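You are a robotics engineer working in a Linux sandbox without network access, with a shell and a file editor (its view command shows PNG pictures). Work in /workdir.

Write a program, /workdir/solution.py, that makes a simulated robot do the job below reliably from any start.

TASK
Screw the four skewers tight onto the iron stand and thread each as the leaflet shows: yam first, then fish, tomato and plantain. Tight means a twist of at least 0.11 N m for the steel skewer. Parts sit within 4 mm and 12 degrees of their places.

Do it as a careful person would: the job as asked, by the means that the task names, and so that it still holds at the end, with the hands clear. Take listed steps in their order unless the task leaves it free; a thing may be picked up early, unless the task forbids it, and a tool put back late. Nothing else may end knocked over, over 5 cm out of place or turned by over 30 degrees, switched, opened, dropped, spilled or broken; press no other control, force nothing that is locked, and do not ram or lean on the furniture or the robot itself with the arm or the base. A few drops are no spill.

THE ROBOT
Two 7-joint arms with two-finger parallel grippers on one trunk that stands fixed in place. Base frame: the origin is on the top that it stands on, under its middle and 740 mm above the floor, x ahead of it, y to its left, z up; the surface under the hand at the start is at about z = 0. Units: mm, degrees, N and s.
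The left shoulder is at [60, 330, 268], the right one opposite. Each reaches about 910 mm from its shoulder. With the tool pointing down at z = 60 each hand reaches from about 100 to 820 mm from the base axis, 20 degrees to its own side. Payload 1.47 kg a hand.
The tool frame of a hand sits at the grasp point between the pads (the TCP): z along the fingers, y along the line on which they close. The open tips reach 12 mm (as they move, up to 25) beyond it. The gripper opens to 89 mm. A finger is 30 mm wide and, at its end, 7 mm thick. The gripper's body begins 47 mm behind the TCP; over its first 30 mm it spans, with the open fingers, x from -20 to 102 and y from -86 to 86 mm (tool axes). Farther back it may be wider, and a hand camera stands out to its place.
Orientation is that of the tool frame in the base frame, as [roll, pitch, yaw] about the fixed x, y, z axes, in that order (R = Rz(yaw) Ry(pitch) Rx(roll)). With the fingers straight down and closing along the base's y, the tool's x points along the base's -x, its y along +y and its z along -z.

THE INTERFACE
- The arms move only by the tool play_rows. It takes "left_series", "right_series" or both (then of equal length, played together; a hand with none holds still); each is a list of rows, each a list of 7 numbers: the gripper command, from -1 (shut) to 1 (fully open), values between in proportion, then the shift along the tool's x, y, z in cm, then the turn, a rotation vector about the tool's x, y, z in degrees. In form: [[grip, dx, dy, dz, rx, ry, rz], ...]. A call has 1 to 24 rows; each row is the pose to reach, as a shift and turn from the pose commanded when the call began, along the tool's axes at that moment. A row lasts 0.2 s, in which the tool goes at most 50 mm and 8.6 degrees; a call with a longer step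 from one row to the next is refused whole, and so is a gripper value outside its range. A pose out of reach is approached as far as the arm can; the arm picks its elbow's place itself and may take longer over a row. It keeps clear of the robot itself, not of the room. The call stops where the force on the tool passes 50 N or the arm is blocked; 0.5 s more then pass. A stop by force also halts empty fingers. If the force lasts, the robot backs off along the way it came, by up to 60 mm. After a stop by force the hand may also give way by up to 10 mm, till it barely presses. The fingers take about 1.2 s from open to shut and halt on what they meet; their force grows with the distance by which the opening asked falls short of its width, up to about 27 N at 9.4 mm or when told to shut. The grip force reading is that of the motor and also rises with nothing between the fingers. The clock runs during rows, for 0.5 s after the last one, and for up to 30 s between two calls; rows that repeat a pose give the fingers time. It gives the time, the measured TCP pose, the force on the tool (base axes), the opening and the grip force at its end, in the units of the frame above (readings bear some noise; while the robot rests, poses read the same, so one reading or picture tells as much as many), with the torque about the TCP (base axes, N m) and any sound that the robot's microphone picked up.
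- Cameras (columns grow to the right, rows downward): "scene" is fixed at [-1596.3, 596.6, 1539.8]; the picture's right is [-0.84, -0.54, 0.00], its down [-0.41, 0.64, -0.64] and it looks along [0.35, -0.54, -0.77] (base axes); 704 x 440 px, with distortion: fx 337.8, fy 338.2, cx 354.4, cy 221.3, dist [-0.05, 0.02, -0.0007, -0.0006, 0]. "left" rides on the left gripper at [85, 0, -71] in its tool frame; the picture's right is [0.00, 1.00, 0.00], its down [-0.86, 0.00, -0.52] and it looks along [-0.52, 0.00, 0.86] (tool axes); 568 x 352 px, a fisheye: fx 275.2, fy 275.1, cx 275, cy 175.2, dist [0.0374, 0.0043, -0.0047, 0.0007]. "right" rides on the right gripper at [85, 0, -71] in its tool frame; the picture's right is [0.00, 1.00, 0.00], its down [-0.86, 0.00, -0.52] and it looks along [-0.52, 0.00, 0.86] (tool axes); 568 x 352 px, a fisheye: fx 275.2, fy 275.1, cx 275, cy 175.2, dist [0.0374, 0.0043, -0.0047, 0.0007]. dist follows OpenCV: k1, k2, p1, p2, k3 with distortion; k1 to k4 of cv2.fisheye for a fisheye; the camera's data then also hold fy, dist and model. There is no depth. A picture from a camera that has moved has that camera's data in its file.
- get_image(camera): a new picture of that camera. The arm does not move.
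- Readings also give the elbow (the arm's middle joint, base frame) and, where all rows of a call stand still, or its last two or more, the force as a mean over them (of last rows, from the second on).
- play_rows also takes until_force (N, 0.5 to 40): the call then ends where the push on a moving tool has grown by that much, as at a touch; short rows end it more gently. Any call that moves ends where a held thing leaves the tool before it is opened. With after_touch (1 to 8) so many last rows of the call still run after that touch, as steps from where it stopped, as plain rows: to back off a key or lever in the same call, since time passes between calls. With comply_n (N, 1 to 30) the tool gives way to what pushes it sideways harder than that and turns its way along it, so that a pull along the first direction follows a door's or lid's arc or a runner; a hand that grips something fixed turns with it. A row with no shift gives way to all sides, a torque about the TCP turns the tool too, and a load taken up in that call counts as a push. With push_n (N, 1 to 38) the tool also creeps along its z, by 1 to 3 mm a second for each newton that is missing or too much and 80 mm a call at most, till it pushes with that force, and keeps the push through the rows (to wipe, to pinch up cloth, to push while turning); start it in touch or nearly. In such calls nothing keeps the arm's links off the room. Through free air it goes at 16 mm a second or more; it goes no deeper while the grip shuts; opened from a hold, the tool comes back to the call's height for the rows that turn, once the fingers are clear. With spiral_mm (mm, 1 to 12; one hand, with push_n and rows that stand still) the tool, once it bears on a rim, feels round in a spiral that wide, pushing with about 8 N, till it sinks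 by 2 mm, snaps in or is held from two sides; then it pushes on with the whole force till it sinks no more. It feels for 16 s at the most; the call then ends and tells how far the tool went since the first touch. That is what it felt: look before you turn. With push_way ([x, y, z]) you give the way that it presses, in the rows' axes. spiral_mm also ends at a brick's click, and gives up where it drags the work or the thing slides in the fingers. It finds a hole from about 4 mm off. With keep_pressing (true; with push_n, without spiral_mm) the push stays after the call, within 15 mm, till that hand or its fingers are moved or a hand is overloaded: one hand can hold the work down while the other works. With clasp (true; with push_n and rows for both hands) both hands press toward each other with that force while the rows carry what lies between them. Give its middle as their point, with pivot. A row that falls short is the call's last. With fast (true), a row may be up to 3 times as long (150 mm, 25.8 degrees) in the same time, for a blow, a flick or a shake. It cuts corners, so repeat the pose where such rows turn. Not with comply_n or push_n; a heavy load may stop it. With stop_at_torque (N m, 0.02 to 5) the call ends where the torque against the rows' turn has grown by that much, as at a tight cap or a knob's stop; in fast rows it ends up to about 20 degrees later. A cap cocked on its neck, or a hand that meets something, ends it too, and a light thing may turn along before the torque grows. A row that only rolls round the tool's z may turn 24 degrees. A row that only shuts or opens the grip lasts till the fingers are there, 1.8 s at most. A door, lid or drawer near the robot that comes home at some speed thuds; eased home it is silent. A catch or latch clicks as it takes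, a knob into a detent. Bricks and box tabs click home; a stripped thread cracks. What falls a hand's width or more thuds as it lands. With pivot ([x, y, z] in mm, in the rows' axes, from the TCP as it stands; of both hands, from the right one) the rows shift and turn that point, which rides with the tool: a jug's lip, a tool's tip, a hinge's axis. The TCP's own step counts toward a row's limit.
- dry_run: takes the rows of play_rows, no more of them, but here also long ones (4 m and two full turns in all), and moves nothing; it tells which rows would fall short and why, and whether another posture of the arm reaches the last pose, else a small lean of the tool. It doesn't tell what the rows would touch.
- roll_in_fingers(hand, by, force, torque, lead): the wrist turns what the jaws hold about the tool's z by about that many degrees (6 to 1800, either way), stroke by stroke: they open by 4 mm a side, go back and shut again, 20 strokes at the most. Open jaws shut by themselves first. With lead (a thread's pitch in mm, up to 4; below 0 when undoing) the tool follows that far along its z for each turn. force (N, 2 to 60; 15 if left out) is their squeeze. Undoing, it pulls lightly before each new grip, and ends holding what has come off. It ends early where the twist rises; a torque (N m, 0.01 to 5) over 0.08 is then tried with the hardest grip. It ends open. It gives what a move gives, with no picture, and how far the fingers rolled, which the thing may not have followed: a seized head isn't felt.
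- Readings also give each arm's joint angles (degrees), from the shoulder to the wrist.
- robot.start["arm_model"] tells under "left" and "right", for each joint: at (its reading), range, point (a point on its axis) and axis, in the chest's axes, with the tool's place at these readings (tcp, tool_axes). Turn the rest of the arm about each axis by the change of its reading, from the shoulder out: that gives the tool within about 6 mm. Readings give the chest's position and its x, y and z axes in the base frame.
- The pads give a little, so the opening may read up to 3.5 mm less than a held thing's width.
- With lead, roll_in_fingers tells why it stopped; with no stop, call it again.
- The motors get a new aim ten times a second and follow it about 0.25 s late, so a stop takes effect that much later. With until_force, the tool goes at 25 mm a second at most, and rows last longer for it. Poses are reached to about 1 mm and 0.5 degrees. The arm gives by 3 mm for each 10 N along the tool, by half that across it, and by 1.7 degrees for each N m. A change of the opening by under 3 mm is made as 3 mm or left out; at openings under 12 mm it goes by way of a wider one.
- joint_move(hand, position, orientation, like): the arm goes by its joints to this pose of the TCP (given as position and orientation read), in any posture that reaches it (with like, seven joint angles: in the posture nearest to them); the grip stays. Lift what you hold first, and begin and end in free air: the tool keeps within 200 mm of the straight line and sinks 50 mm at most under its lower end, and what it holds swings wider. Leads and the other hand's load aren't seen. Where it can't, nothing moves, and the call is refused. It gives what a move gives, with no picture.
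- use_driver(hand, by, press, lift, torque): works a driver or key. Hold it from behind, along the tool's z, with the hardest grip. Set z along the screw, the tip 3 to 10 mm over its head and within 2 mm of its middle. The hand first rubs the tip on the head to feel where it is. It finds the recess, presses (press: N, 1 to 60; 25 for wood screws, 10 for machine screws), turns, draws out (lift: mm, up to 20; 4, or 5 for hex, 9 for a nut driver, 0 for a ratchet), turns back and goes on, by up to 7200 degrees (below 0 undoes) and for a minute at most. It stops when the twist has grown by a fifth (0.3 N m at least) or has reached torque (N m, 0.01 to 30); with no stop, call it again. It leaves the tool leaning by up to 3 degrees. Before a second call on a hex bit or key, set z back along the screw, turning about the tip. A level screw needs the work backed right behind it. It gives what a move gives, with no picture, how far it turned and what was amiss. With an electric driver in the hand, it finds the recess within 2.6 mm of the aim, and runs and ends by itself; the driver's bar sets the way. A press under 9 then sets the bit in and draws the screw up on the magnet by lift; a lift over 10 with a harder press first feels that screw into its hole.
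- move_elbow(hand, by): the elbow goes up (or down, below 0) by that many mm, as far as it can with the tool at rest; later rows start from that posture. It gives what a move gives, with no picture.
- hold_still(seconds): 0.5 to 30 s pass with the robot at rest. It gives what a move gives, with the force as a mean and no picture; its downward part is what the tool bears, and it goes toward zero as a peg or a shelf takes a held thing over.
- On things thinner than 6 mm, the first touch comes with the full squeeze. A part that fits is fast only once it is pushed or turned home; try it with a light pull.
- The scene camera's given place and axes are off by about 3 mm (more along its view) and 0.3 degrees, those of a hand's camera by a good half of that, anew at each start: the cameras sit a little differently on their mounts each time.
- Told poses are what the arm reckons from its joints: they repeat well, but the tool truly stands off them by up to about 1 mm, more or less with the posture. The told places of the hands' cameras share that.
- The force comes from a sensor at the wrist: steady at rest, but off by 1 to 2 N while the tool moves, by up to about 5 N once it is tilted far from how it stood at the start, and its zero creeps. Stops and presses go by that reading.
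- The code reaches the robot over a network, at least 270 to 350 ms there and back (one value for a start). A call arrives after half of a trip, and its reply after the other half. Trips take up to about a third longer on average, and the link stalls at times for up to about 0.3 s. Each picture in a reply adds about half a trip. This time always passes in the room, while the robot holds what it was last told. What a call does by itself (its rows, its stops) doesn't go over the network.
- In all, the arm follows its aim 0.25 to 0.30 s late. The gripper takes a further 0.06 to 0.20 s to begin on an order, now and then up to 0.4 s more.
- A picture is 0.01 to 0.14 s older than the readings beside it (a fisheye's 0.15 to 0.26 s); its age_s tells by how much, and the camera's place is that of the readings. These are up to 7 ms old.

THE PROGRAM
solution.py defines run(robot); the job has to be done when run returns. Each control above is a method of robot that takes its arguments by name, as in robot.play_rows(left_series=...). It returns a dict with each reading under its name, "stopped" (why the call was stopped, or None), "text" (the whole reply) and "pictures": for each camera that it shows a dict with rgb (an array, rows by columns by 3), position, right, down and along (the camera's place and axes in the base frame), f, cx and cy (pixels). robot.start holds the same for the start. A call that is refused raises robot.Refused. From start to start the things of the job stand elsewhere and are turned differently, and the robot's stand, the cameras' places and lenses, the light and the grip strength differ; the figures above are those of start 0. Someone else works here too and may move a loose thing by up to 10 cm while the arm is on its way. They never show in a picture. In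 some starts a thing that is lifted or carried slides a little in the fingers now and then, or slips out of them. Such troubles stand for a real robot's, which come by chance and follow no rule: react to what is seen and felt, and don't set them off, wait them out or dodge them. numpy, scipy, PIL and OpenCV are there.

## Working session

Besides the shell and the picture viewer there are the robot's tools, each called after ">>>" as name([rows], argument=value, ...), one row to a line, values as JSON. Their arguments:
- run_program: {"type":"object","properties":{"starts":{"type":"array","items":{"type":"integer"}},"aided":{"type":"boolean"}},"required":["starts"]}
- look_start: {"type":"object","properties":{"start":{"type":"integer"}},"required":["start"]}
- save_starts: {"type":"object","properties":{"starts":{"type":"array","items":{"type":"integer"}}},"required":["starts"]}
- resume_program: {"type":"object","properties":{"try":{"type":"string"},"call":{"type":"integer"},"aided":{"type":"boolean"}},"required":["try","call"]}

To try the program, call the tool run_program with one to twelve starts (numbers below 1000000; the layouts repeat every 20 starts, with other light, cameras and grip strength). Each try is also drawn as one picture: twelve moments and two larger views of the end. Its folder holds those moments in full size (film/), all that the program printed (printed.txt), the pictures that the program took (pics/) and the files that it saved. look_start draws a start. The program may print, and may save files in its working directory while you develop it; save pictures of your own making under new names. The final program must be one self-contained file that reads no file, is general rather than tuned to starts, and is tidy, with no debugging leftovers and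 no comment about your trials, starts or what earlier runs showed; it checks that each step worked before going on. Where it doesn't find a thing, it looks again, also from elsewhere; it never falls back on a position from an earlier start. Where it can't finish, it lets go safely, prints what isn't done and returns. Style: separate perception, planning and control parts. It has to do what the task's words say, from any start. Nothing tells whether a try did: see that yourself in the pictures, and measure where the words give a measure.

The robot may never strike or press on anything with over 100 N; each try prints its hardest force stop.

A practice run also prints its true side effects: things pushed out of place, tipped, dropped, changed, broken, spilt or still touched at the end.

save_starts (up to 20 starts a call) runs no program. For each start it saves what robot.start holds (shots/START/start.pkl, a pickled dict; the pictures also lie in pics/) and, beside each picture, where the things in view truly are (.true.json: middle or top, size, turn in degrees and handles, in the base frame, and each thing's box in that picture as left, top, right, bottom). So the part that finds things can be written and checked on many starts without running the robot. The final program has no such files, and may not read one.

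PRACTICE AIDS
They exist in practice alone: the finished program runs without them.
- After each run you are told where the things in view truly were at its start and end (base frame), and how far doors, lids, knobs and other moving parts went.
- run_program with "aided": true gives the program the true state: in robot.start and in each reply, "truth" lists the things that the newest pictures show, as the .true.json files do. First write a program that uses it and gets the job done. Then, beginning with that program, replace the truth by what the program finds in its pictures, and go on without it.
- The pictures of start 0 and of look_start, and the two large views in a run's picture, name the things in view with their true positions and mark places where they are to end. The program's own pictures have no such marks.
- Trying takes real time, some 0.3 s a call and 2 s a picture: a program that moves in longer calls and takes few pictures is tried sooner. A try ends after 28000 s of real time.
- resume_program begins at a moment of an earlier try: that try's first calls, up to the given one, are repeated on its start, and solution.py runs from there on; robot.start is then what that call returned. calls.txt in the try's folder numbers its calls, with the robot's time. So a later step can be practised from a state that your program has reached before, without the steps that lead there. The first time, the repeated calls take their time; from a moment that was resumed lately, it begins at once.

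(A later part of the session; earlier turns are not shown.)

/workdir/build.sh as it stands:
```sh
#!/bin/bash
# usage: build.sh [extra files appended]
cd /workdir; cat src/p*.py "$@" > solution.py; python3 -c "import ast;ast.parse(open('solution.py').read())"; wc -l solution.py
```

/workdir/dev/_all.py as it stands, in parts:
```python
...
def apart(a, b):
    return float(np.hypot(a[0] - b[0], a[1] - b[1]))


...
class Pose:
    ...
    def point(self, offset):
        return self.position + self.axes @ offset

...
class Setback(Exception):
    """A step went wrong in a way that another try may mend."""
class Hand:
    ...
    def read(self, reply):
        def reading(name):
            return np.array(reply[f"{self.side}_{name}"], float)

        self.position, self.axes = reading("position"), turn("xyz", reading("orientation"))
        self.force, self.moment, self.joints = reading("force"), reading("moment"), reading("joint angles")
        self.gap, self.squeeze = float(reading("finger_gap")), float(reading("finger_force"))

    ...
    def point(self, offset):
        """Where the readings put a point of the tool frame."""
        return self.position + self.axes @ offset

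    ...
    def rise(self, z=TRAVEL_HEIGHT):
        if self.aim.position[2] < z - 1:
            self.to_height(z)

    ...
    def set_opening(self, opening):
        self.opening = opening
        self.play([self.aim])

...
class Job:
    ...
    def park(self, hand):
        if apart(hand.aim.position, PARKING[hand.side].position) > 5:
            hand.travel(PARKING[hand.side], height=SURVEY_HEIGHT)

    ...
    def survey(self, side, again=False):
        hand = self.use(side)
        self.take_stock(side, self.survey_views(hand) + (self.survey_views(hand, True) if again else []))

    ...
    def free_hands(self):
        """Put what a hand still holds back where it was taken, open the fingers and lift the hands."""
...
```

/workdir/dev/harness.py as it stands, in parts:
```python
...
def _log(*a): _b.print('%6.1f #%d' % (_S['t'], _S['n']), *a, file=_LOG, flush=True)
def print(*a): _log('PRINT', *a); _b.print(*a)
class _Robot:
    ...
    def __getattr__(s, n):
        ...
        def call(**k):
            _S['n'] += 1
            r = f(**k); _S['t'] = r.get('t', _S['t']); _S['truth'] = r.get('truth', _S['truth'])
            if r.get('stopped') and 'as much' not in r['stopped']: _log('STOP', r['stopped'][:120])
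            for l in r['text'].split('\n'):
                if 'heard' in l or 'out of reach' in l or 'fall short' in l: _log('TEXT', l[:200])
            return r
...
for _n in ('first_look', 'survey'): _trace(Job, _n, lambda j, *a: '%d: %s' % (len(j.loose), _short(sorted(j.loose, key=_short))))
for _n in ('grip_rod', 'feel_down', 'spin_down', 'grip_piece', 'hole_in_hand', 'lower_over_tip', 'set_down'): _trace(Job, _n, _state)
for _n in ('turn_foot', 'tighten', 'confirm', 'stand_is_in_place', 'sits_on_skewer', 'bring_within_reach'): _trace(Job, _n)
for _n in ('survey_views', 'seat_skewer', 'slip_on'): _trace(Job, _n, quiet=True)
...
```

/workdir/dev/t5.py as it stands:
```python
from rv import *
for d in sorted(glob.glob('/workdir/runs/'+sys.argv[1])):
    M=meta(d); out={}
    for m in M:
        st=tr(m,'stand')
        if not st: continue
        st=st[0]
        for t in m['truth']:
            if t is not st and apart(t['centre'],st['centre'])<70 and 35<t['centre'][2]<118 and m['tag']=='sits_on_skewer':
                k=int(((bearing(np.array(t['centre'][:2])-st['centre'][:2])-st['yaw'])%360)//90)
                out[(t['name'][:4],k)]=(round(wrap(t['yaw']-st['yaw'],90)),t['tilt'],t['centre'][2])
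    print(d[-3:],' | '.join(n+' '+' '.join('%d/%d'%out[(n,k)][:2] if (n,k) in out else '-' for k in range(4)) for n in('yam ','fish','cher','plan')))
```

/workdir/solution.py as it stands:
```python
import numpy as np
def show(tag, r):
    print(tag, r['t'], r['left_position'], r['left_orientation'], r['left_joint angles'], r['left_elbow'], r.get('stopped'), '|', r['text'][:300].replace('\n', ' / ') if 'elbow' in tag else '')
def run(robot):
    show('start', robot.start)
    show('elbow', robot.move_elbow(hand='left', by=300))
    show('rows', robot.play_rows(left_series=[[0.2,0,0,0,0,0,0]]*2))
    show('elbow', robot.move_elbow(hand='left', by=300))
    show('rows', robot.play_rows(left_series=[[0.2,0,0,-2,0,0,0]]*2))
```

```bash
cd /workdir && cat > dev/ed.py <<'E'
def sub(f,a,b,n=1):
    f='/workdir/src/'+[x for x in __import__('os').listdir('/workdir/src') if x.startswith(f)][0]
    s=open(f).read(); assert s.count(a)==n,(f,a,s.count(a)); open(f,'w').write(s.replace(a,b))
E
cd dev && python3 - <<'E'
from ed import sub
sub('p5','''        if apart(goal.position, self.aim.position) > 4 or abs(goal.yaw - self.aim.yaw) > 6:
            self.rise(height)
''','''        if apart(goal.position, self.aim.position) > 4 or abs(goal.yaw - self.aim.yaw) > 6:
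            self.rise(height)
            self.lift_elbow()
''')
sub('p5','''    def untangle(self):
        """Bring an arm that stands with its elbow swung over into the usual posture."""
        if abs(self.joints[2]) > 90:
            goal = Pose(at((420.0, 0.75 * SHOULDERS[self.side][1]), 320.0), 0.0)
''','''    def lift_elbow(self):
        """The elbow creeps sideways as the arm works; bring it back up before a joint runs out of range."""
        if abs(self.joints[2]) > 40 and abs(self.joints[1]) > 15:
            self.read(self.robot.move_elbow(hand=self.side, by=200))
            self.settled = False

    def untangle(self):
        """Bring an arm whose elbow or wrist has swung over back into the usual posture."""
        if abs(self.joints[2]) > 90 or abs(self.joints[4]) > 100:
            with suppress(Setback):
                self.rise(260.0)
            goal = Pose(at((420.0, 0.75 * SHOULDERS[self.side][1]), 320.0), 0.0)
''')
sub('p0','from dataclasses','from contextlib import suppress\nfrom dataclasses')
sub('p6','''        self.park(self.hands[OTHER_SIDE[side]])
        return self.hands[side]
''','''        self.park(self.hands[OTHER_SIDE[side]])
        self.hands[side].untangle()
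        return self.hands[side]
''')
sub('p6','''        hand.rise(185.0)
        hand.opening = FOOT_OPENING
''','''        hand.rise(185.0)
        hand.lift_elbow()
        hand.opening = FOOT_OPENING
''')
sub('p6','''            raise Setback("the skewer slipped out of the fingers")
        return hand.point(foot)[2]
''','''            raise Setback("the skewer slipped out of the fingers")
        if hand.point(foot)[2] < BOSS_TOP - 1:
            raise Setback("there is no stud under the skewer's foot")
        return hand.point(foot)[2]
''')
sub('p6','LOWEST_OVER_SKEWER = MOUNTED_TIP - 40.0','LOWEST_OVER_SKEWER = MOUNTED_TIP - 43.0')
sub('p6','''                hand.set_opening(food.width + 9)
                del self.taken_at[hand.side]
''','''                if food.square:
                    hand.set_opening(hand.gap + 3)  # It slides down between the pads, which keep it from spinning.
                hand.set_opening(food.width + 9)
                del self.taken_at[hand.side]
''')
sub('p6','''        for attempt in range(TRIES):
            try:
                if attempt:
                    self.free_hands()
                    for side in self.pale:
                        self.survey(side)
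                step(*arguments)
                return True
            except Setback as setback:
                print(f"Setback: {setback}.")
        return False
''','''        for _ in range(TRIES):
            try:
                if self.upset:
                    self.free_hands()
                    for side in self.pale:
                        self.survey(side)
                self.upset = False
                step(*arguments)
                return True
            except Setback as setback:
                print(f"Setback: {setback}.")
                self.upset = True
        return False
''')
sub('p6','''        self.free_places = []
''','''        self.free_places = []
        self.upset = False
''')
sub('p6','''        for hand in self.hands.values():
            pose = self.taken_at.get(hand.side)
''','''        for hand in self.hands.values():
            if hand.position[2] > TRAVEL_HEIGHT - 20:
                hand.untangle()
            pose = self.taken_at.get(hand.side)
''')
sub('p6','''                yield f"skewer {number} is not on the stand"
                continue
''','''                yield f"skewer {number} is not on the stand and bears no food"
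                continue
''')
E
cd .. && python3 - <<'E'
s=open('dev/harness.py').read()
s=s.replace("for _n in ('grip_rod', 'feel_down',","for _n in ('turn_foot', 'grip_rod', 'feel_down',").replace("for _n in ('turn_foot', 'tighten',","for _n in ('tighten',")
s=s.replace("            if r.get('stopped') and","            if n in ('move_elbow', 'joint_move'): _log(n, k['hand'], np.round(r[k['hand'] + '_joint angles']), r[k['hand'] + '_position'])\n            if r.get('stopped') and")
open('dev/harness.py','w').write(s)
E
./build.sh dev/harness.py
```

```text
1434 solution.py
```

>>> run_program(starts=[442,450,444,446,448,453,454,455,456,457,458,459], aided=true)

```text
start 442: the program ran to its end; ended at 1136 s after 610 calls; force stops 0; side effects: none; picture: runs/021_start442/film.png
truly, at the start (base frame, mm): iron skewer stand middle [306.0, -188.0, 13.0], turned -87.0 degrees; yam chunk middle [259.0, 152.0, 15.0], turned -90.0 degrees; fish chunk middle [246.0, -359.0, 15.0], turned -86.0 degrees; cherry tomato middle [251.0, -425.0, 17.0], turned -86.0 degrees; plantain chunk middle [323.0, 152.0, 14.0], turned -90.0 degrees; yam chunk middle [259.0, 94.0, 15.0], turned -90.0 degrees; fish chunk middle [304.0, -355.0, 15.0], turned -86.0 degrees; cherry tomato middle [309.0, -421.0, 17.0], turned -86.0 degrees; plantain chunk middle [323.0, 94.0, 14.0], turned -90.0 degrees; yam chunk middle [259.0, 36.0, 15.0], turned -90.0 degrees; fish chunk middle [362.0, -351.0, 15.0], turned -86.0 degrees; cherry tomato middle [367.0, -416.0, 17.0], turned -86.0 degrees; plantain chunk middle [341.0, 34.0, 14.0], turned 171.0 degrees; yam chunk middle [259.0, -22.0, 15.0], turned -90.0 degrees; fish chunk middle [420.0, -346.0, 15.0],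 turned -86.0 degrees; cherry tomato middle [425.0, -412.0, 17.0], turned -86.0 degrees
truly, at the end (base frame, mm): iron skewer stand middle [305.0, -187.0, 13.0], turned -87.0 degrees; yam chunk middle [343.0, -147.0, 43.0], turned -87.0 degrees; fish chunk middle [343.0, -146.0, 65.0], turned -99.0 degrees; cherry tomato middle [342.0, -145.0, 88.0], turned -82.0 degrees; plantain chunk middle [342.0, -146.0, 110.0], turned -88.0 degrees; yam chunk middle [264.0, -150.0, 43.0], turned -86.0 degrees; fish chunk middle [264.0, -149.0, 65.0], turned -90.0 degrees; cherry tomato middle [265.0, -149.0, 88.0], turned -83.0 degrees; plantain chunk middle [264.0, -149.0, 110.0], turned -84.0 degrees; yam chunk middle [346.0, -224.0, 43.0], turned -87.0 degrees; fish chunk middle [346.0, -224.0, 65.0], turned -89.0 degrees; plantain chunk middle [268.0, -227.0, 110.0], turned 173.0 degrees; yam chunk middle [269.0, -228.0, 43.0], turned -83.0 degrees; fish chunk middle [269.0, -228.0, 65.0], turned -86.0 degrees; cherry tomato middle [269.0, -227.0, 88.0], turned -82.0 degrees; plantain chunk middle [345.0, -224.0, 110.0], turned -74.0 degrees
A part is no longer where it was seen; looking for it again.
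Done. The skewers took 0.24, 0.24, 0.29, 0.26 N m.

start 450: the program ran to its end; ended at 1173 s after 660 calls; force stops 0; side effects: none; picture: runs/021_start450/film.png
truly, at the start (base frame, mm): iron skewer stand middle [286.0, -172.0, 13.0], turned 93.0 degrees; yam chunk middle [259.0, 152.0, 15.0], turned -90.0 degrees; fish chunk middle [248.0, -366.0, 15.0], turned -93.0 degrees; cherry tomato middle [244.0, -432.0, 17.0], turned -93.0 degrees; plantain chunk middle [323.0, 152.0, 14.0], turned -90.0 degrees; yam chunk middle [259.0, 94.0, 15.0], turned -90.0 degrees; fish chunk middle [306.0, -369.0, 15.0], turned -93.0 degrees; cherry tomato middle [302.0, -435.0, 17.0], turned -93.0 degrees; plantain chunk middle [323.0, 94.0, 14.0], turned -90.0 degrees; yam chunk middle [259.0, 36.0, 15.0], turned -90.0 degrees; fish chunk middle [363.0, -372.0, 15.0], turned -93.0 degrees; cherry tomato middle [360.0, -438.0, 17.0], turned -93.0 degrees; plantain chunk middle [311.0, 23.0, 14.0], turned -68.0 degrees; yam chunk middle [259.0, -22.0, 15.0], turned -90.0 degrees; fish chunk middle [421.0, -375.0, 15.0], turned -93.0 degrees; cherry tomato middle [418.0, -441.0, 17.0], turned -93.0 degrees
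truly, at the end (base frame, mm): iron skewer stand middle [285.0, -172.0, 13.0], turned 93.0 degrees; yam chunk middle [326.0, -209.0, 43.0], turned -86.0 degrees; fish chunk middle [322.0, -131.0, 65.0], turned -76.0 degrees; cherry tomato middle [323.0, -131.0, 88.0], turned -91.0 degrees; plantain chunk middle [244.0, -135.0, 110.0], turned -88.0 degrees; yam chunk middle [247.0, -213.0, 43.0], turned -87.0 degrees; fish chunk middle [243.0, -135.0, 65.0], turned -85.0 degrees; cherry tomato middle [244.0, -135.0, 88.0], turned -91.0 degrees; plantain chunk middle [325.0, -210.0, 110.0], turned -88.0 degrees; yam chunk middle [321.0, -131.0, 43.0], turned -86.0 degrees; fish chunk middle [325.0, -209.0, 65.0], turned -87.0 degrees; plantain chunk middle [247.0, -213.0, 110.0], turned -66.0 degrees; yam chunk middle [243.0, -135.0, 43.0], turned -86.0 degrees; fish chunk middle [248.0, -213.0, 65.0], turned -85.0 degrees; cherry tomato middle [248.0, -212.0, 88.0], turned -91.0 degrees; plantain chunk middle [322.0, -130.0, 110.0], turned 47.0 degrees
Done. The skewers took 0.21, 0.23, 0.19, 0.16 N m.

start 444: the program ran to its end; ended at 1172 s after 659 calls; force stops 0; side effects: none; picture: runs/021_start444/film.png
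truly, at the start (base frame, mm): iron skewer stand middle [306.0, -184.0, 13.0], turned -97.0 degrees; yam chunk middle [259.0, 152.0, 15.0], turned -90.0 degrees; fish chunk middle [248.0, -362.0, 15.0], turned -90.0 degrees; cherry tomato middle [248.0, -428.0, 17.0], turned -90.0 degrees; plantain chunk middle [323.0, 152.0, 14.0], turned -90.0 degrees; yam chunk middle [259.0, 94.0, 15.0], turned -90.0 degrees; fish chunk middle [306.0, -362.0, 15.0], turned -90.0 degrees; cherry tomato middle [306.0, -428.0, 17.0], turned -90.0 degrees; plantain chunk middle [337.0, 97.0, 14.0], turned -18.0 degrees; yam chunk middle [259.0, 36.0, 15.0], turned -90.0 degrees; fish chunk middle [364.0, -362.0, 15.0], turned -90.0 degrees; cherry tomato middle [364.0, -428.0, 17.0], turned -90.0 degrees; plantain chunk middle [323.0, 36.0, 14.0], turned -90.0 degrees; yam chunk middle [259.0, -22.0, 15.0], turned -90.0 degrees; fish chunk middle [422.0, -362.0, 15.0], turned -90.0 degrees; cherry tomato middle [422.0, -428.0, 17.0], turned -90.0 degrees
truly, at the end (base frame, mm): iron skewer stand middle [306.0, -184.0, 13.0], turned -97.0 degrees; yam chunk middle [272.0, -140.0, 43.0], turned -99.0 degrees; fish chunk middle [349.0, -150.0, 65.0], turned -96.0 degrees; cherry tomato middle [349.0, -149.0, 88.0], turned -98.0 degrees; plantain chunk middle [272.0, -140.0, 110.0], turned -98.0 degrees; yam chunk middle [339.0, -228.0, 43.0], turned -93.0 degrees; fish chunk middle [272.0, -140.0, 65.0], turned -99.0 degrees; cherry tomato middle [272.0, -140.0, 88.0], turned -98.0 degrees; plantain chunk middle [340.0, -227.0, 110.0], turned -20.0 degrees; yam chunk middle [262.0, -218.0, 43.0], turned -97.0 degrees; fish chunk middle [339.0, -228.0, 65.0], turned -98.0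 degrees; plantain chunk middle [262.0, -218.0, 110.0], turned -96.0 degrees; yam chunk middle [350.0, -150.0, 43.0], turned -98.0 degrees; fish chunk middle [262.0, -218.0, 65.0], turned -97.0 degrees; cherry tomato middle [262.0, -217.0, 88.0], turned -93.0 degrees; plantain chunk middle [349.0, -151.0, 110.0], turned -51.0 degrees
Setback: the fingers closed on no plantain.
Done. The skewers took 0.17, 0.21, 0.18, 0.18 N m.

start 446: the program ran to its end; ended at 1233 s after 699 calls; force stops 0; side effects: none; picture: runs/021_start446/film.png
truly, at the start (base frame, mm): iron skewer stand middle [298.0, -204.0, 13.0], turned -90.0 degrees; yam chunk middle [259.0, 152.0, 15.0], turned -90.0 degrees; fish chunk middle [248.0, -362.0, 15.0], turned -90.0 degrees; cherry tomato middle [248.0, -428.0, 17.0], turned -90.0 degrees; plantain chunk middle [323.0, 152.0, 14.0], turned -90.0 degrees; yam chunk middle [259.0, 94.0, 15.0], turned -90.0 degrees; fish chunk middle [306.0, -362.0, 15.0], turned -90.0 degrees; cherry tomato middle [306.0, -428.0, 17.0], turned -90.0 degrees; plantain chunk middle [323.0, 94.0, 14.0], turned -90.0 degrees; yam chunk middle [259.0, 36.0, 15.0], turned -90.0 degrees; fish chunk middle [364.0, -362.0, 15.0], turned -90.0 degrees; cherry tomato middle [364.0, -428.0, 17.0], turned -90.0 degrees; plantain chunk middle [323.0, 36.0, 14.0], turned -90.0 degrees; yam chunk middle [259.0, -22.0, 15.0], turned -90.0 degrees; fish chunk middle [422.0, -362.0, 15.0], turned -90.0 degrees; cherry tomato middle [422.0, -428.0, 17.0], turned -90.0 degrees
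truly, at the end (base frame, mm): iron skewer stand middle [298.0, -203.0, 13.0], turned -90.0 degrees; yam chunk middle [337.0, -164.0, 43.0], turned -90.0 degrees; fish chunk middle [337.0, -164.0, 65.0], turned -90.0 degrees; cherry tomato middle [337.0, -164.0, 88.0], turned -96.0 degrees; plantain chunk middle [260.0, -165.0, 110.0], turned -90.0 degrees; yam chunk middle [259.0, -165.0, 43.0], turned -84.0 degrees; fish chunk middle [260.0, -165.0, 65.0], turned -94.0 degrees; cherry tomato middle [260.0, -164.0, 88.0], turned -93.0 degrees; plantain chunk middle [338.0, -242.0, 110.0], turned -90.0 degrees; yam chunk middle [338.0, -242.0, 43.0], turned -89.0 degrees; fish chunk middle [338.0, -242.0, 65.0], turned -95.0 degrees; plantain chunk middle [260.0, -242.0, 110.0], turned -90.0 degrees; yam chunk middle [260.0, -243.0, 43.0], turned -91.0 degrees; fish chunk middle [259.0, -243.0, 65.0], turned -87.0 degrees; cherry tomato middle [260.0, -243.0, 88.0], turned -90.0 degrees; plantain chunk middle [337.0, -165.0, 110.0], turned -167.0 degrees
Done. The skewers took 0.17, 0.15, 0.21, 0.17 N m.

start 448: the program ran to its end; ended at 1266 s after 699 calls; force stops 0; side effects: none; picture: runs/021_start448/film.png
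truly, at the start (base frame, mm): iron skewer stand middle [309.0, -191.0, 13.0], turned -96.0 degrees; yam chunk middle [262.0, 157.0, 15.0], turned -94.0 degrees; fish chunk middle [248.0, -362.0, 15.0], turned -90.0 degrees; cherry tomato middle [248.0, -428.0, 17.0], turned -90.0 degrees; plantain chunk middle [326.0, 152.0, 14.0], turned -94.0 degrees; yam chunk middle [258.0, 99.0, 15.0], turned -94.0 degrees; fish chunk middle [306.0, -362.0, 15.0], turned -90.0 degrees; cherry tomato middle [306.0, -428.0, 17.0], turned -90.0 degrees; plantain chunk middle [322.0, 94.0, 14.0], turned -94.0 degrees; yam chunk middle [253.0, 41.0, 15.0], turned -94.0 degrees; fish chunk middle [364.0, -362.0, 15.0], turned -90.0 degrees; cherry tomato middle [364.0, -428.0, 17.0], turned -90.0 degrees; plantain chunk middle [317.0, 37.0, 14.0], turned -94.0 degrees; yam chunk middle [249.0, -16.0, 15.0], turned -94.0 degrees; fish chunk middle [422.0, -362.0, 15.0], turned -90.0 degrees; cherry tomato middle [422.0, -428.0, 17.0], turned -90.0 degrees
truly, at the end (base frame, mm): iron skewer stand middle [309.0, -188.0, 13.0], turned -95.0 degrees; yam chunk middle [352.0, -152.0, 43.0], turned -100.0 degrees; fish chunk middle [352.0, -152.0, 65.0], turned -97.0 degrees; cherry tomato middle [352.0, -153.0, 88.0], turned -96.0 degrees; plantain chunk middle [352.0, -153.0, 110.0], turned -103.0 degrees; yam chunk middle [274.0, -145.0, 43.0], turned -89.0 degrees; fish chunk middle [274.0, -146.0, 65.0], turned -99.0 degrees; cherry tomato middle [274.0, -146.0, 88.0], turned -88.0 degrees; plantain chunk middle [345.0, -230.0, 110.0], turned -100.0 degrees; yam chunk middle [344.0, -231.0, 43.0], turned -94.0 degrees; plantain chunk middle [267.0, -223.0, 110.0], turned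 -100.0 degrees; yam chunk middle [267.0, -222.0, 43.0], turned -94.0 degrees; fish chunk middle [267.0, -223.0, 65.0], turned -104.0 degrees; cherry tomato middle [267.0, -222.0, 88.0], turned -104.0 degrees; plantain chunk middle [274.0, -146.0, 110.0], turned -114.0 degrees; steel skewer middle [352.0, -153.0, 78.0], turned -85.0 degrees
Done. The skewers took 0.25, 0.20, 0.21, 0.18 N m.

start 453: the program ran to its end; ended at 1270 s after 692 calls; force stops 0; side effects: none; picture: runs/021_start453/film.png
truly, at the start (base frame, mm): iron skewer stand middle [363.0, -196.0, 13.0], turned 8.0 degrees; yam chunk middle [260.0, 150.0, 15.0], turned -89.0 degrees; fish chunk middle [251.0, -362.0, 15.0], turned -91.0 degrees; cherry tomato middle [250.0, -428.0, 17.0], turned -91.0 degrees; plantain chunk middle [324.0, 150.0, 14.0], turned -89.0 degrees; yam chunk middle [260.0, 92.0, 15.0], turned -89.0 degrees; fish chunk middle [309.0, -363.0, 15.0], turned -91.0 degrees; cherry tomato middle [308.0, -429.0, 17.0], turned -91.0 degrees; plantain chunk middle [324.0, 92.0, 14.0], turned -89.0 degrees; yam chunk middle [261.0, 34.0, 15.0], turned -89.0 degrees; fish chunk middle [367.0, -364.0, 15.0], turned -91.0 degrees; cherry tomato middle [366.0, -430.0, 17.0], turned -91.0 degrees; plantain chunk middle [325.0, 34.0, 14.0], turned -89.0 degrees; yam chunk middle [262.0, -24.0, 15.0], turned -89.0 degrees; fish chunk middle [425.0, -365.0, 15.0], turned -91.0 degrees; cherry tomato middle [424.0, -431.0, 17.0], turned -91.0 degrees
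truly, at the end (base frame, mm): iron skewer stand middle [362.0, -196.0, 13.0], turned 8.0 degrees; yam chunk middle [395.0, -152.0, 43.0], turned -81.0 degrees; fish chunk middle [395.0, -152.0, 65.0], turned -81.0 degrees; cherry tomato middle [395.0, -151.0, 88.0], turned -84.0 degrees; plantain chunk middle [318.0, -164.0, 110.0], turned -81.0 degrees; yam chunk middle [318.0, -164.0, 43.0], turned -82.0 degrees; fish chunk middle [318.0, -164.0, 65.0], turned -84.0 degrees; cherry tomato middle [318.0, -163.0, 88.0], turned -89.0 degrees; plantain chunk middle [407.0, -229.0, 110.0], turned -80.0 degrees; yam chunk middle [406.0, -229.0, 43.0], turned -82.0 degrees; plantain chunk middle [395.0, -152.0, 110.0], turned -68.0 degrees; yam chunk middle [329.0, -241.0, 43.0], turned -74.0 degrees; fish chunk middle [329.0, -241.0, 65.0], turned -82.0 degrees; cherry tomato middle [329.0, -240.0, 88.0], turned -83.0 degrees; plantain chunk middle [330.0, -241.0, 110.0], turned -79.0 degrees; steel skewer middle [395.0, -152.0, 78.0], turned -89.0 degrees
Setback: the fingers closed on no plantain.
Done. The skewers took 0.18, 0.18, 0.16, 0.19 N m.

start 454: the program ran to its end; ended at 1252 s after 677 calls; force stops 0; side effects: none; picture: runs/021_start454/film.png
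truly, at the start (base frame, mm): iron skewer stand middle [361.0, -190.0, 13.0], turned -94.0 degrees; yam chunk middle [250.0, 146.0, 15.0], turned -86.0 degrees; fish chunk middle [247.0, -363.0, 15.0], turned -94.0 degrees; cherry tomato middle [242.0, -429.0, 17.0], turned -94.0 degrees; plantain chunk middle [313.0, 150.0, 14.0], turned -86.0 degrees; yam chunk middle [253.0, 88.0, 15.0], turned -86.0 degrees; fish chunk middle [305.0, -368.0, 15.0], turned -94.0 degrees; cherry tomato middle [300.0, -434.0, 17.0], turned -94.0 degrees; plantain chunk middle [317.0, 92.0, 14.0], turned -86.0 degrees; yam chunk middle [257.0, 30.0, 15.0], turned -86.0 degrees; fish chunk middle [362.0, -372.0, 15.0], turned -94.0 degrees; cherry tomato middle [357.0, -438.0, 17.0], turned -94.0 degrees; plantain chunk middle [321.0, 34.0, 14.0], turned -86.0 degrees; yam chunk middle [261.0, -28.0, 15.0], turned -86.0 degrees; fish chunk middle [420.0, -377.0, 15.0], turned -94.0 degrees; cherry tomato middle [415.0, -442.0, 17.0], turned -94.0 degrees
truly, at the end (base frame, mm): iron skewer stand middle [361.0, -190.0, 13.0], turned -94.0 degrees; yam chunk middle [402.0, -155.0, 43.0], turned -93.0 degrees; fish chunk middle [402.0, -155.0, 65.0], turned -93.0 degrees; cherry tomato middle [403.0, -154.0, 88.0], turned -100.0 degrees; plantain chunk middle [325.0, -149.0, 110.0], turned -90.0 degrees; yam chunk middle [325.0, -148.0, 43.0], turned -90.0 degrees; fish chunk middle [325.0, -149.0, 65.0], turned -96.0 degrees; cherry tomato middle [325.0, -149.0, 88.0], turned -99.0 degrees; plantain chunk middle [397.0, -232.0, 110.0], turned -90.0 degrees; yam chunk middle [397.0, -232.0, 43.0], turned -95.0 degrees; fish chunk middle [397.0, -232.0, 65.0], turned -95.0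 degrees; plantain chunk middle [319.0, -227.0, 110.0], turned -90.0 degrees; yam chunk middle [319.0, -227.0, 43.0], turned -90.0 degrees; fish chunk middle [319.0, -226.0, 65.0], turned -94.0 degrees; cherry tomato middle [319.0, -226.0, 88.0], turned -105.0 degrees; plantain chunk middle [402.0, -154.0, 110.0], turned -61.0 degrees
Done. The skewers took 0.28, 0.18, 0.27, 0.15 N m.

start 455: the program ran to its end; ended at 1174 s after 653 calls; force stops 0; side effects: none; picture: runs/021_start455/film.png
truly, at the start (base frame, mm): iron skewer stand middle [326.0, -195.0, 13.0], turned -85.0 degrees; yam chunk middle [259.0, 152.0, 15.0], turned -90.0 degrees; fish chunk middle [248.0, -362.0, 15.0], turned -90.0 degrees; cherry tomato middle [248.0, -428.0, 17.0], turned -90.0 degrees; plantain chunk middle [323.0, 152.0, 14.0], turned -90.0 degrees; yam chunk middle [259.0, 94.0, 15.0], turned -90.0 degrees; fish chunk middle [306.0, -362.0, 15.0], turned -90.0 degrees; cherry tomato middle [306.0, -428.0, 17.0], turned -90.0 degrees; plantain chunk middle [323.0, 94.0, 14.0], turned -90.0 degrees; yam chunk middle [259.0, 36.0, 15.0], turned -90.0 degrees; fish chunk middle [364.0, -362.0, 15.0], turned -90.0 degrees; cherry tomato middle [364.0, -428.0, 17.0], turned -90.0 degrees; plantain chunk middle [323.0, 36.0, 14.0], turned -90.0 degrees; yam chunk middle [259.0, -22.0, 15.0], turned -90.0 degrees; fish chunk middle [422.0, -362.0, 15.0], turned -90.0 degrees; cherry tomato middle [422.0, -428.0, 17.0], turned -90.0 degrees
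truly, at the end (base frame, mm): iron skewer stand middle [327.0, -196.0, 13.0], turned -85.0 degrees; yam chunk middle [362.0, -154.0, 43.0], turned -84.0 degrees; fish chunk middle [362.0, -154.0, 65.0], turned -85.0 degrees; cherry tomato middle [362.0, -153.0, 88.0], turned -84.0 degrees; plantain chunk middle [362.0, -154.0, 110.0], turned -84.0 degrees; yam chunk middle [285.0, -161.0, 43.0], turned -79.0 degrees; fish chunk middle [285.0, -161.0, 65.0], turned -87.0 degrees; cherry tomato middle [285.0, -160.0, 88.0], turned -85.0 degrees; plantain chunk middle [284.0, -161.0, 110.0], turned -84.0 degrees; yam chunk middle [369.0, -232.0, 43.0], turned -87.0 degrees; fish chunk middle [369.0, -231.0, 65.0], turned -87.0 degrees; plantain chunk middle [292.0, -239.0, 110.0], turned -84.0 degrees; yam chunk middle [291.0, -238.0, 43.0], turned -79.0 degrees; fish chunk middle [292.0, -238.0, 65.0], turned -84.0 degrees; cherry tomato middle [292.0, -238.0, 88.0], turned -84.0 degrees; plantain chunk middle [369.0, -231.0, 110.0], turned -22.0 degrees
Setback: the fingers closed on no yam.
Done. The skewers took 0.22, 0.22, 0.27, 0.23 N m.

start 456: the program ran to its end; ended at 1210 s after 688 calls; force stops 0; side effects: none; picture: runs/021_start456/film.png
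truly, at the start (base frame, mm): iron skewer stand middle [304.0, -191.0, 13.0], turned -82.0 degrees; yam chunk middle [259.0, 152.0, 15.0], turned -90.0 degrees; fish chunk middle [248.0, -362.0, 15.0], turned -90.0 degrees; cherry tomato middle [248.0, -428.0, 17.0], turned -90.0 degrees; plantain chunk middle [323.0, 152.0, 14.0], turned -90.0 degrees; yam chunk middle [259.0, 94.0, 15.0], turned -90.0 degrees; fish chunk middle [306.0, -362.0, 15.0], turned -90.0 degrees; cherry tomato middle [306.0, -428.0, 17.0], turned -90.0 degrees; plantain chunk middle [323.0, 94.0, 14.0], turned -90.0 degrees; yam chunk middle [259.0, 36.0, 15.0], turned -90.0 degrees; fish chunk middle [364.0, -362.0, 15.0], turned -90.0 degrees; cherry tomato middle [364.0, -428.0, 17.0], turned -90.0 degrees; plantain chunk middle [323.0, 36.0, 14.0], turned -90.0 degrees; yam chunk middle [259.0, -22.0, 15.0], turned -90.0 degrees; fish chunk middle [422.0, -362.0, 15.0], turned -90.0 degrees; cherry tomato middle [422.0, -428.0, 17.0], turned -90.0 degrees
truly, at the end (base frame, mm): iron skewer stand middle [304.0, -190.0, 13.0], turned -82.0 degrees; yam chunk middle [337.0, -146.0, 43.0], turned -83.0 degrees; fish chunk middle [337.0, -146.0, 65.0], turned -82.0 degrees; cherry tomato middle [337.0, -146.0, 88.0], turned -80.0 degrees; plantain chunk middle [260.0, -157.0, 110.0], turned -83.0 degrees; yam chunk middle [260.0, -157.0, 43.0], turned -78.0 degrees; fish chunk middle [260.0, -157.0, 65.0], turned -83.0 degrees; cherry tomato middle [259.0, -156.0, 88.0], turned -87.0 degrees; plantain chunk middle [347.0, -224.0, 110.0], turned -83.0 degrees; yam chunk middle [347.0, -224.0, 43.0], turned -83.0 degrees; fish chunk middle [347.0, -224.0, 65.0], turned -83.0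 degrees; plantain chunk middle [270.0, -234.0, 110.0], turned -83.0 degrees; yam chunk middle [270.0, -234.0, 43.0], turned -83.0 degrees; fish chunk middle [271.0, -234.0, 65.0], turned -82.0 degrees; cherry tomato middle [271.0, -234.0, 88.0], turned -75.0 degrees; plantain chunk middle [337.0, -147.0, 110.0], turned -69.0 degrees
Setback: the left hand fell short of its pose.
Setback: the left hand fell short of its pose.
Done. The skewers took 0.21, 0.19, 0.20, 0.16 N m.

start 457: the program ran to its end; ended at 1244 s after 699 calls; force stops 0; side effects: none; picture: runs/021_start457/film.png
truly, at the start (base frame, mm): iron skewer stand middle [349.0, -187.0, 13.0], turned 4.0 degrees; yam chunk middle [251.0, 153.0, 15.0], turned -88.0 degrees; fish chunk middle [243.0, -364.0, 15.0], turned -90.0 degrees; cherry tomato middle [243.0, -430.0, 17.0], turned -90.0 degrees; plantain chunk middle [315.0, 155.0, 14.0], turned -88.0 degrees; yam chunk middle [253.0, 95.0, 15.0], turned -88.0 degrees; fish chunk middle [301.0, -364.0, 15.0], turned -90.0 degrees; cherry tomato middle [301.0, -430.0, 17.0], turned -90.0 degrees; plantain chunk middle [317.0, 97.0, 14.0], turned -88.0 degrees; yam chunk middle [256.0, 37.0, 15.0], turned -88.0 degrees; fish chunk middle [359.0, -364.0, 15.0], turned -90.0 degrees; cherry tomato middle [359.0, -430.0, 17.0], turned -90.0 degrees; plantain chunk middle [329.0, 39.0, 14.0], turned -33.0 degrees; yam chunk middle [258.0, -21.0, 15.0], turned -88.0 degrees; fish chunk middle [417.0, -363.0, 15.0], turned -90.0 degrees; cherry tomato middle [417.0, -429.0, 17.0], turned -90.0 degrees
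truly, at the end (base frame, mm): iron skewer stand middle [348.0, -185.0, 13.0], turned 4.0 degrees; yam chunk middle [305.0, -149.0, 43.0], turned -90.0 degrees; fish chunk middle [383.0, -142.0, 65.0], turned -87.0 degrees; cherry tomato middle [384.0, -143.0, 88.0], turned -85.0 degrees; plantain chunk middle [384.0, -143.0, 110.0], turned -82.0 degrees; yam chunk middle [383.0, -143.0, 43.0], turned -78.0 degrees; fish chunk middle [305.0, -149.0, 65.0], turned -90.0 degrees; cherry tomato middle [306.0, -149.0, 88.0], turned -86.0 degrees; plantain chunk middle [306.0, -149.0, 110.0], turned -82.0 degrees; yam chunk middle [389.0, -220.0, 43.0], turned -78.0 degrees; plantain chunk middle [313.0, -227.0, 110.0], turned -29.0 degrees; yam chunk middle [312.0, -228.0, 43.0], turned -86.0 degrees; fish chunk middle [312.0, -227.0, 65.0], turned -86.0 degrees; cherry tomato middle [312.0, -226.0, 88.0], turned -86.0 degrees; plantain chunk middle [389.0, -220.0, 110.0], turned -97.0 degrees; steel skewer middle [384.0, -143.0, 78.0], turned -81.0 degrees
Done. The skewers took 0.14, 0.18, 0.20, 0.19 N m.

start 458: the program ran to its end; ended at 1203 s after 660 calls; force stops 0; side effects: none; picture: runs/021_start458/film.png
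truly, at the start (base frame, mm): iron skewer stand middle [316.0, -180.0, 13.0], turned -92.0 degrees; yam chunk middle [259.0, 152.0, 15.0], turned -90.0 degrees; fish chunk middle [248.0, -362.0, 15.0], turned -90.0 degrees; cherry tomato middle [248.0, -428.0, 17.0], turned -90.0 degrees; plantain chunk middle [323.0, 152.0, 14.0], turned -90.0 degrees; yam chunk middle [259.0, 94.0, 15.0], turned -90.0 degrees; fish chunk middle [306.0, -362.0, 15.0], turned -90.0 degrees; cherry tomato middle [306.0, -428.0, 17.0], turned -90.0 degrees; plantain chunk middle [323.0, 94.0, 14.0], turned -90.0 degrees; yam chunk middle [259.0, 36.0, 15.0], turned -90.0 degrees; fish chunk middle [364.0, -362.0, 15.0], turned -90.0 degrees; cherry tomato middle [364.0, -428.0, 17.0], turned -90.0 degrees; plantain chunk middle [323.0, 36.0, 14.0], turned -90.0 degrees; yam chunk middle [259.0, -22.0, 15.0], turned -90.0 degrees; fish chunk middle [422.0, -362.0, 15.0], turned -90.0 degrees; cherry tomato middle [422.0, -428.0, 17.0], turned -90.0 degrees
truly, at the end (base frame, mm): iron skewer stand middle [316.0, -180.0, 13.0], turned -92.0 degrees; yam chunk middle [278.0, -140.0, 43.0], turned -87.0 degrees; fish chunk middle [356.0, -143.0, 65.0], turned -92.0 degrees; cherry tomato middle [356.0, -143.0, 88.0], turned -86.0 degrees; plantain chunk middle [278.0, -140.0, 110.0], turned -92.0 degrees; yam chunk middle [353.0, -220.0, 43.0], turned -88.0 degrees; fish chunk middle [278.0, -140.0, 65.0], turned -95.0 degrees; cherry tomato middle [279.0, -140.0, 88.0], turned -93.0 degrees; plantain chunk middle [353.0, -221.0, 110.0], turned -92.0 degrees; yam chunk middle [275.0, -218.0, 43.0], turned -92.0 degrees; fish chunk middle [353.0, -220.0, 65.0], turned -93.0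 degrees; plantain chunk middle [275.0, -218.0, 110.0], turned -92.0 degrees; yam chunk middle [356.0, -143.0, 43.0], turned -92.0 degrees; fish chunk middle [276.0, -217.0, 65.0], turned -95.0 degrees; cherry tomato middle [276.0, -217.0, 88.0], turned -93.0 degrees; plantain chunk middle [356.0, -142.0, 110.0], turned -47.0 degrees
Setback: the fingers closed on no tomato.
Done. The skewers took 0.27, 0.21, 0.19, 0.18 N m.

start 459: the program ran to its end; ended at 1234 s after 683 calls; force stops 0; side effects: none; picture: runs/021_start459/film.png
truly, at the start (base frame, mm): iron skewer stand middle [306.0, -198.0, 13.0], turned -97.0 degrees; yam chunk middle [259.0, 152.0, 15.0], turned -90.0 degrees; fish chunk middle [248.0, -362.0, 15.0], turned -90.0 degrees; cherry tomato middle [248.0, -428.0, 17.0], turned -90.0 degrees; plantain chunk middle [323.0, 152.0, 14.0], turned -90.0 degrees; yam chunk middle [259.0, 94.0, 15.0], turned -90.0 degrees; fish chunk middle [306.0, -362.0, 15.0], turned -90.0 degrees; cherry tomato middle [306.0, -428.0, 17.0], turned -90.0 degrees; plantain chunk middle [323.0, 94.0, 14.0], turned -90.0 degrees; yam chunk middle [259.0, 36.0, 15.0], turned -90.0 degrees; fish chunk middle [364.0, -362.0, 15.0], turned -90.0 degrees; cherry tomato middle [364.0, -428.0, 17.0], turned -90.0 degrees; plantain chunk middle [323.0, 36.0, 14.0], turned -90.0 degrees; yam chunk middle [259.0, -22.0, 15.0], turned -90.0 degrees; fish chunk middle [422.0, -362.0, 15.0], turned -90.0 degrees; cherry tomato middle [422.0, -428.0, 17.0], turned -90.0 degrees
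truly, at the end (base frame, mm): iron skewer stand middle [306.0, -198.0, 13.0], turned -97.0 degrees; yam chunk middle [349.0, -164.0, 43.0], turned -96.0 degrees; fish chunk middle [349.0, -164.0, 65.0], turned -90.0 degrees; cherry tomato middle [349.0, -163.0, 88.0], turned -97.0 degrees; plantain chunk middle [349.0, -164.0, 110.0], turned -97.0 degrees; yam chunk middle [272.0, -153.0, 43.0], turned -89.0 degrees; fish chunk middle [272.0, -154.0, 65.0], turned -100.0 degrees; cherry tomato middle [271.0, -154.0, 88.0], turned -91.0 degrees; plantain chunk middle [272.0, -154.0, 110.0], turned -97.0 degrees; yam chunk middle [339.0, -241.0, 43.0], turned -99.0 degrees; fish chunk middle [340.0, -241.0, 65.0], turned -99.0 degrees; cherry tomato middle [339.0, -241.0, 88.0], turned -98.0 degrees; plantain chunk middle [340.0, -241.0, 110.0], turned -98.0 degrees; yam chunk middle [263.0, -232.0, 43.0], turned -97.0 degrees; fish chunk middle [262.0, -232.0, 65.0], turned -90.0 degrees; cherry tomato middle [263.0, -231.0, 88.0], turned -97.0 degrees
Setback: the fingers closed on no tomato.
Done. The skewers took 0.17, 0.20, 0.21, 0.16 N m.
```

```bash
cd /workdir; grep -n -B4 -A3 "fell short" runs/021_start456/log.txt | cut -c1-260; cd dev; python3 t5.py '021_*' | cut -d'|' -f1,2; cd ..; echo; grep -h turn_foot runs/021_*/log.txt | sed 's/.* q \[//; s/\]//' | awk '{for(i=1;i<=7;i++){if(NR==1||$i<lo[i])lo[i]=$i; if(NR==1||$i>hi[i])hi[i]=$i}} END{for(i=1;i<=7;i++)printf "J%d %d..%d  ",i,lo[i],hi[i]; print NR}'; grep -c move_elbow runs/021_*/log.txt | cut -d: -f2 | tr '\n' ' '; grep -h joint_move runs/021_*/log.txt; grep -h "grip_piece" runs/021_*/log.txt | sed 's/.*Grip(\([a-z]*\)@.*lean \([-0-9]*\).* sq \([0-9.]*\).*/\1 \3/' | sort -k1,1 -k2,2n | awk '{a[$1]=a[$1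]" "$2} END{for(k in a)print k,a[k]}'; grep -h "slide_of_held" runs/021*/log.txt | awk '{print $(NF-1)}' | tr -d '(,' | sort -n | tail -8 | tr '\n' ' '
```

```text
8-  64.0 #35 confirm (left, sk@[385.5 -23. ] q0.97) -> True 
9-  73.6 #41 grip_rod (left, sk@[385.5 -23. ] q0.97) -> [ 0.2 -0.  90.4] pos [385.7 -23.3  94.4] F [ 0.2 -0.1  0.1] gap 4.8 sq 22.9 q [ 53  13  -5 125   2  42 -44]
10-  79.2 #45 stand_is_in_place (left, view) -> True 
11-  86.2 #48 feel_down (left, [ 0.2 -0.  90.4], [ 269.4 -235.8]) -> 23.60 pos [ 269.6 -235.7  114. ] F [-0.2  0.3  0.5] gap 4.8 sq 23.5 q [ 67  32   3  92  -2  56 -19]
12:  87.2 #49 PRINT Setback: the left hand fell short of its pose.
13:  89.1 #50 PRINT Setback: the left hand fell short of its pose.
14-  99.2 #56 set_down (left, Pose([385.5 -23.   95. ] 90 0)) -> None pos [385.  -23.8 192.7] F [-0.1  0.2  0. ] gap 18.9 sq 0.0 q [ 52   4  -4 118   0  58 -43]
15- 111.2 #64 survey (right) -> None 19: (fish@[ 247.1 -362. ]/3 q1.39, fish@[ 305.3 -361.9]/0 q1.61, fish@[ 363.3 -361.6]/0 q1.61, fish@[ 421.4 -361.8]/0 q1.60, plantain@[322.  -21.9]/0 q1.94, plantain@[322.3  36. ]/0 q1.88, plantain@[322.3  94.1]/0 q1.95, pl
16- 120.7 #69 survey (left) -> None 20: (fish@[ 247.1 -362. ]/3 q1.39, fish@[ 305.3 -361.9]/0 q1.61, fish@[ 363.3 -361.6]/0 q1.61, fish@[ 421.4 -361.8]/0 q1.60, plantain@[321.8 -22.6]/0 q1.94, plantain@[322.   35.7]/0 q1.87, plantain@[322.1  93.9]/0 q1.95, pla
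442 yam  0/0 0/0 1/0 4/0 | fish -2/0 -12/0 -3/0 1/0 
444 yam  4/0 -1/0 -2/0 0/0 | fish -1/0 1/0 -2/0 0/0 
446 yam  1/0 0/0 6/0 -1/0 | fish -5/0 0/0 -4/0 3/0 
448 yam  1/0 -5/0 6/0 1/0 | fish 1/0 -2/0 -4/0 -9/0 
450 yam  1/0 0/0 1/0 1/0 | fish 2/0 2/0 0/0 11/0 
453 yam  1/0 0/0 8/0 0/0 | fish 1/0 -2/0 0/0 0/0 
454 yam  -1/0 1/0 4/0 4/0 | fish -1/0 1/0 -2/0 0/0 
455 yam  -2/0 1/0 6/0 6/0 | fish -2/0 0/0 -2/0 1/0 
456 yam  -1/0 -1/0 4/0 -1/0 | fish -1/0 0/0 -1/0 0/0 
457 yam  8/0 -4/0 0/0 8/0 | fish -1/0 -4/0 0/0 -4/0 
458 yam  4/0 0/0 5/0 0/0 | fish -1/0 0/0 -3/0 -3/0 
459 yam  -2/0 1/0 8/0 0/0 | fish -2/0 7/0 -3/0 7/0 

J1 5..59  J2 17..56  J3 -2..62  J4 95..136  J5 1..109  J6 -11..42  J7 -144..-68  121
2 2 4 2 2 2 2 3 2 1 3 2 tomato  3.5 3.6 3.6 3.8 3.9 3.9 3.9 4.1 4.1 4.1 4.3 4.3 4.5 4.5 4.5 4.6 4.6 4.6 4.7 4.7 4.7 4.7 4.7 4.8 4.8 4.8 4.9 4.9 5.0 5.0 5.0 5.1 5.1 5.2 5.2 5.2 5.3 5.3 5.5 5.7 5.7 5.8 5.8 5.8 5.9 6.0 6.0 9.6
plantain  3.0 3.4 3.7 3.7 4.0 4.1 4.1 4.2 4.3 4.5 4.6 4.6 4.6 4.7 4.7 4.8 4.8 4.9 4.9 4.9 4.9 4.9 5.0 5.0 5.1 5.1 5.2 5.2 5.3 5.3 5.3 5.3 5.4 5.5 5.7 5.7 5.7 5.7 5.7 5.8 5.8 6.2 6.3 6.4 6.5 6.7 6.8 6.9
yam  4.0 4.2 4.3 4.4 4.5 4.5 4.6 4.6 4.6 4.7 4.7 4.8 4.8 4.9 4.9 5.0 5.0 5.0 5.1 5.2 5.2 5.2 5.2 5.2 5.3 5.3 5.4 5.5 5.5 5.5 5.6 5.6 5.6 5.6 5.7 5.7 5.8 6.0 6.2 6.3 6.4 6.4 6.4 6.6 6.7 6.9 7.6 9.4
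fish  2.7 3.7 3.9 3.9 4.2 4.3 4.3 4.6 4.6 4.7 4.7 4.8 4.8 4.8 4.8 4.9 4.9 5.0 5.0 5.0 5.2 5.2 5.3 5.3 5.4 5.5 5.5 5.6 5.6 5.6 5.6 5.7 5.7 5.8 5.8 5.8 5.9 5.9 5.9 6.0 6.0 6.1 6.1 6.3 6.3 6.3 6.4 6.5 6.5 6.6 6.7 6.7 6.7 6.8 7.0 7.3 7.3 7.4 7.9
1.13 2.07 2.08 2.17 2.50 3.18 3.70 3.97 
```

```bash
cd /workdir && cat > dev/t7.py <<'E'
import glob,re,numpy as np
for f in sorted(glob.glob('/workdir/runs/021_*/log.txt')):
    out=[];seen=set()
    for l in open(f):
        if 'turn_foot' in l:
            st=re.search(r'\[([^\]]*)\]',l).group(1).split(); q=[int(x) for x in l.split(' q [')[1].strip(']\n').split()]
            p=[float(x) for x in re.search(r'pos \[([^\]]*)\]',l).group(1).split()]
            if tuple(st) in seen: continue
            seen.add(tuple(st))
            out.append('J3 %3d J5 %3d J6 %3d'%(q[2],q[4],q[5]))
    print(f[-11:-8],' | '.join(out))
E
python3 dev/t7.py; grep -h -B1 -A1 "grip_piece.* sq \(9\|7.[5-9]\)" runs/021_*/log.txt | cut -c1-200; sed -n '46,52p' runs/021_start456/calls.txt
```

```text
442 J3  57 J5  28 J6   0 | J3  46 J5  41 J6  14 | J3  17 J5  91 J6  28 | J3  25 J5  73 J6  29
444 J3  26 J5  84 J6  20 | J3  38 J5  40 J6  27 | J3  13 J5  90 J6  30 | J3  20 J5  61 J6  38
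446 J3  56 J5  12 J6  -2 | J3  50 J5  21 J6  16 | J3  27 J5  90 J6  24 | J3  27 J5  65 J6  30
448 J3  29 J5  81 J6  19 | J3  40 J5  37 J6  26 | J3  17 J5  89 J6  29 | J3  26 J5  58 J6  36
450 J3  30 J5  87 J6  18 | J3  37 J5  64 J6  18 | J3   9 J5  97 J6  31 | J3  15 J5  81 J6  33
453 J3  30 J5  63 J6  20 | J3  37 J5  40 J6  23 | J3  20 J5  79 J6  29 | J3  27 J5  61 J6  30
454 J3  56 J5   3 J6   6 | J3  29 J5  40 J6  36 | J3  14 J5  80 J6  32 | J3  20 J5  52 J6  42
455 J3  55 J5  17 J6   3 | J3  54 J5   1 J6  12 | J3  -2 J5  91 J6  36 | J3   4 J5  78 J6  38
456 J3  50 J5  56 J6   6 | J3  48 J5  35 J6  13 | J3  22 J5  91 J6  26 | J3  27 J5  73 J6  28
457 J3  17 J5  76 J6  26 | J3  35 J5  47 J6  23 | J3  13 J5  84 J6  32 | J3  19 J5  68 J6  34
458 J3  58 J5  16 J6   0 | J3  50 J5  21 J6  18 | J3  24 J5  87 J6  27 | J3  33 J5  59 J6  30
459 J3  54 J5  53 J6   3 | J3  49 J5  18 J6  23 | J3  26 J5  88 J6  26 | J3  36 J5  48 J6  30
 640.9 #336 confirm (left, yam@[256.   95.3]/6 q1.79) -> True 
 646.5 #339 grip_piece (left, Grip(yam@[256.   95.3]/6 q1.79 96 lean 0 open 45)) -> None pos [256.   95.6  31.3] F [ 0.2 -0.1  0.6] gap 30.3 sq 9.4 q [ 39  -5  12 163   3  22 -36]
 647.8 #341 hole_in_hand (left, yam@[256.   95.3]/6 q1.79) -> [0.3 0.  5.3] pos [256.1  95.6  31.3] F [ 0.2 -0.4  0.7] gap 30.3 sq 8.9 q [ 39  -5  12 163   3  22 -36]
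--
 728.1 #388 confirm (left, yam@[256.6  37.9]/0 q1.91) -> True 
 733.9 #391 grip_piece (left, Grip(yam@[256.6  37.9]/0 q1.91 0 lean 0 open 45)) -> None pos [256.4  38.1  31.1] F [ 0.5 -0.1  0.6] gap 29.6 sq 7.6 q [  33    2   22  154   -2   24 -122]
 735.1 #393 hole_in_hand (left, yam@[256.6  37.9]/0 q1.91) -> [-0.2  0.   5.1] pos [256.4  38.1  31.1] F [ 0.5 -0.1  0.7] gap 29.6 sq 7.3 q [  33    2   22  154   -2   24 -122]
--
 829.8 #448 confirm (right, fish@[ 305.1 -368.5]/-6 q1.68) -> True 
 837.0 #452 grip_piece (right, Grip(fish@[ 305.1 -368.5]/-6 q1.68 -96 lean 0 open 43)) -> None pos [ 305.5 -369.7   30.1] F [-1.  -0.1 -0.2] gap 28.5 sq 7.9 q [ 14 -18 -30 173 -22  23 -78]
 838.3 #454 hole_in_hand (right, fish@[ 305.1 -368.5]/-6 q1.68) -> [ 1.1 -0.   5.1] pos [ 305.5 -369.7   30.1] F [-0.9 -0.1 -0.1] gap 28.5 sq 7.5 q [ 14 -18 -30 173 -22  23 -78]
--
 948.3 #519 confirm (right, tomato@[ 359.7 -438. ]/0 q1.99) -> True 
 953.9 #522 grip_piece (right, Grip(tomato@[ 359.7 -438. ]/0 q1.99 -90 lean 0 open 43)) -> None pos [ 359.8 -439.    31.5] F [-0.4 -0.5 -0.3] gap 27.8 sq 9.6 q [  21   -4  -42  160   -8   23 -104]
 955.2 #524 hole_in_hand (right, tomato@[ 359.7 -438. ]/0 q1.99) -> [ 0.6 -0.   2.5] pos [ 359.8 -439.    31.5] F [-0.4 -0.4 -0.3] gap 28.1 sq 5.8 q [  21   -4  -42  160   -8   23 -104]
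46 82.3 s play_rows
47 84.8 s play_rows
48 86.2 s play_rows
49 87.2 s play_rows
50 89.1 s play_rows
51 90.2 s play_rows
52 92.4 s play_rows
```

```bash
cd /workdir && cp solution.py dev/solution_021.py && cat > solution.py <<'E'
import numpy as np
def show(tag, r):
    st=[t for t in r.get('truth',[]) if 'stand' in t['name']]
    print(tag, r['t'], r['left_position'], r['left_orientation'], r['left_force'], r['left_moment'], r['left_finger_gap'], r.get('stopped'), [(t['centre'],t['tilt']) for t in st])
def run(robot):
    show('start', robot.start)
    for i in range(8):
        show('up', robot.play_rows(left_series=[[-1,0,0,-0.2,0,0,0]]*3))
    show('pic', robot.get_image(camera='left'))
E
```

```text
(no output)
```

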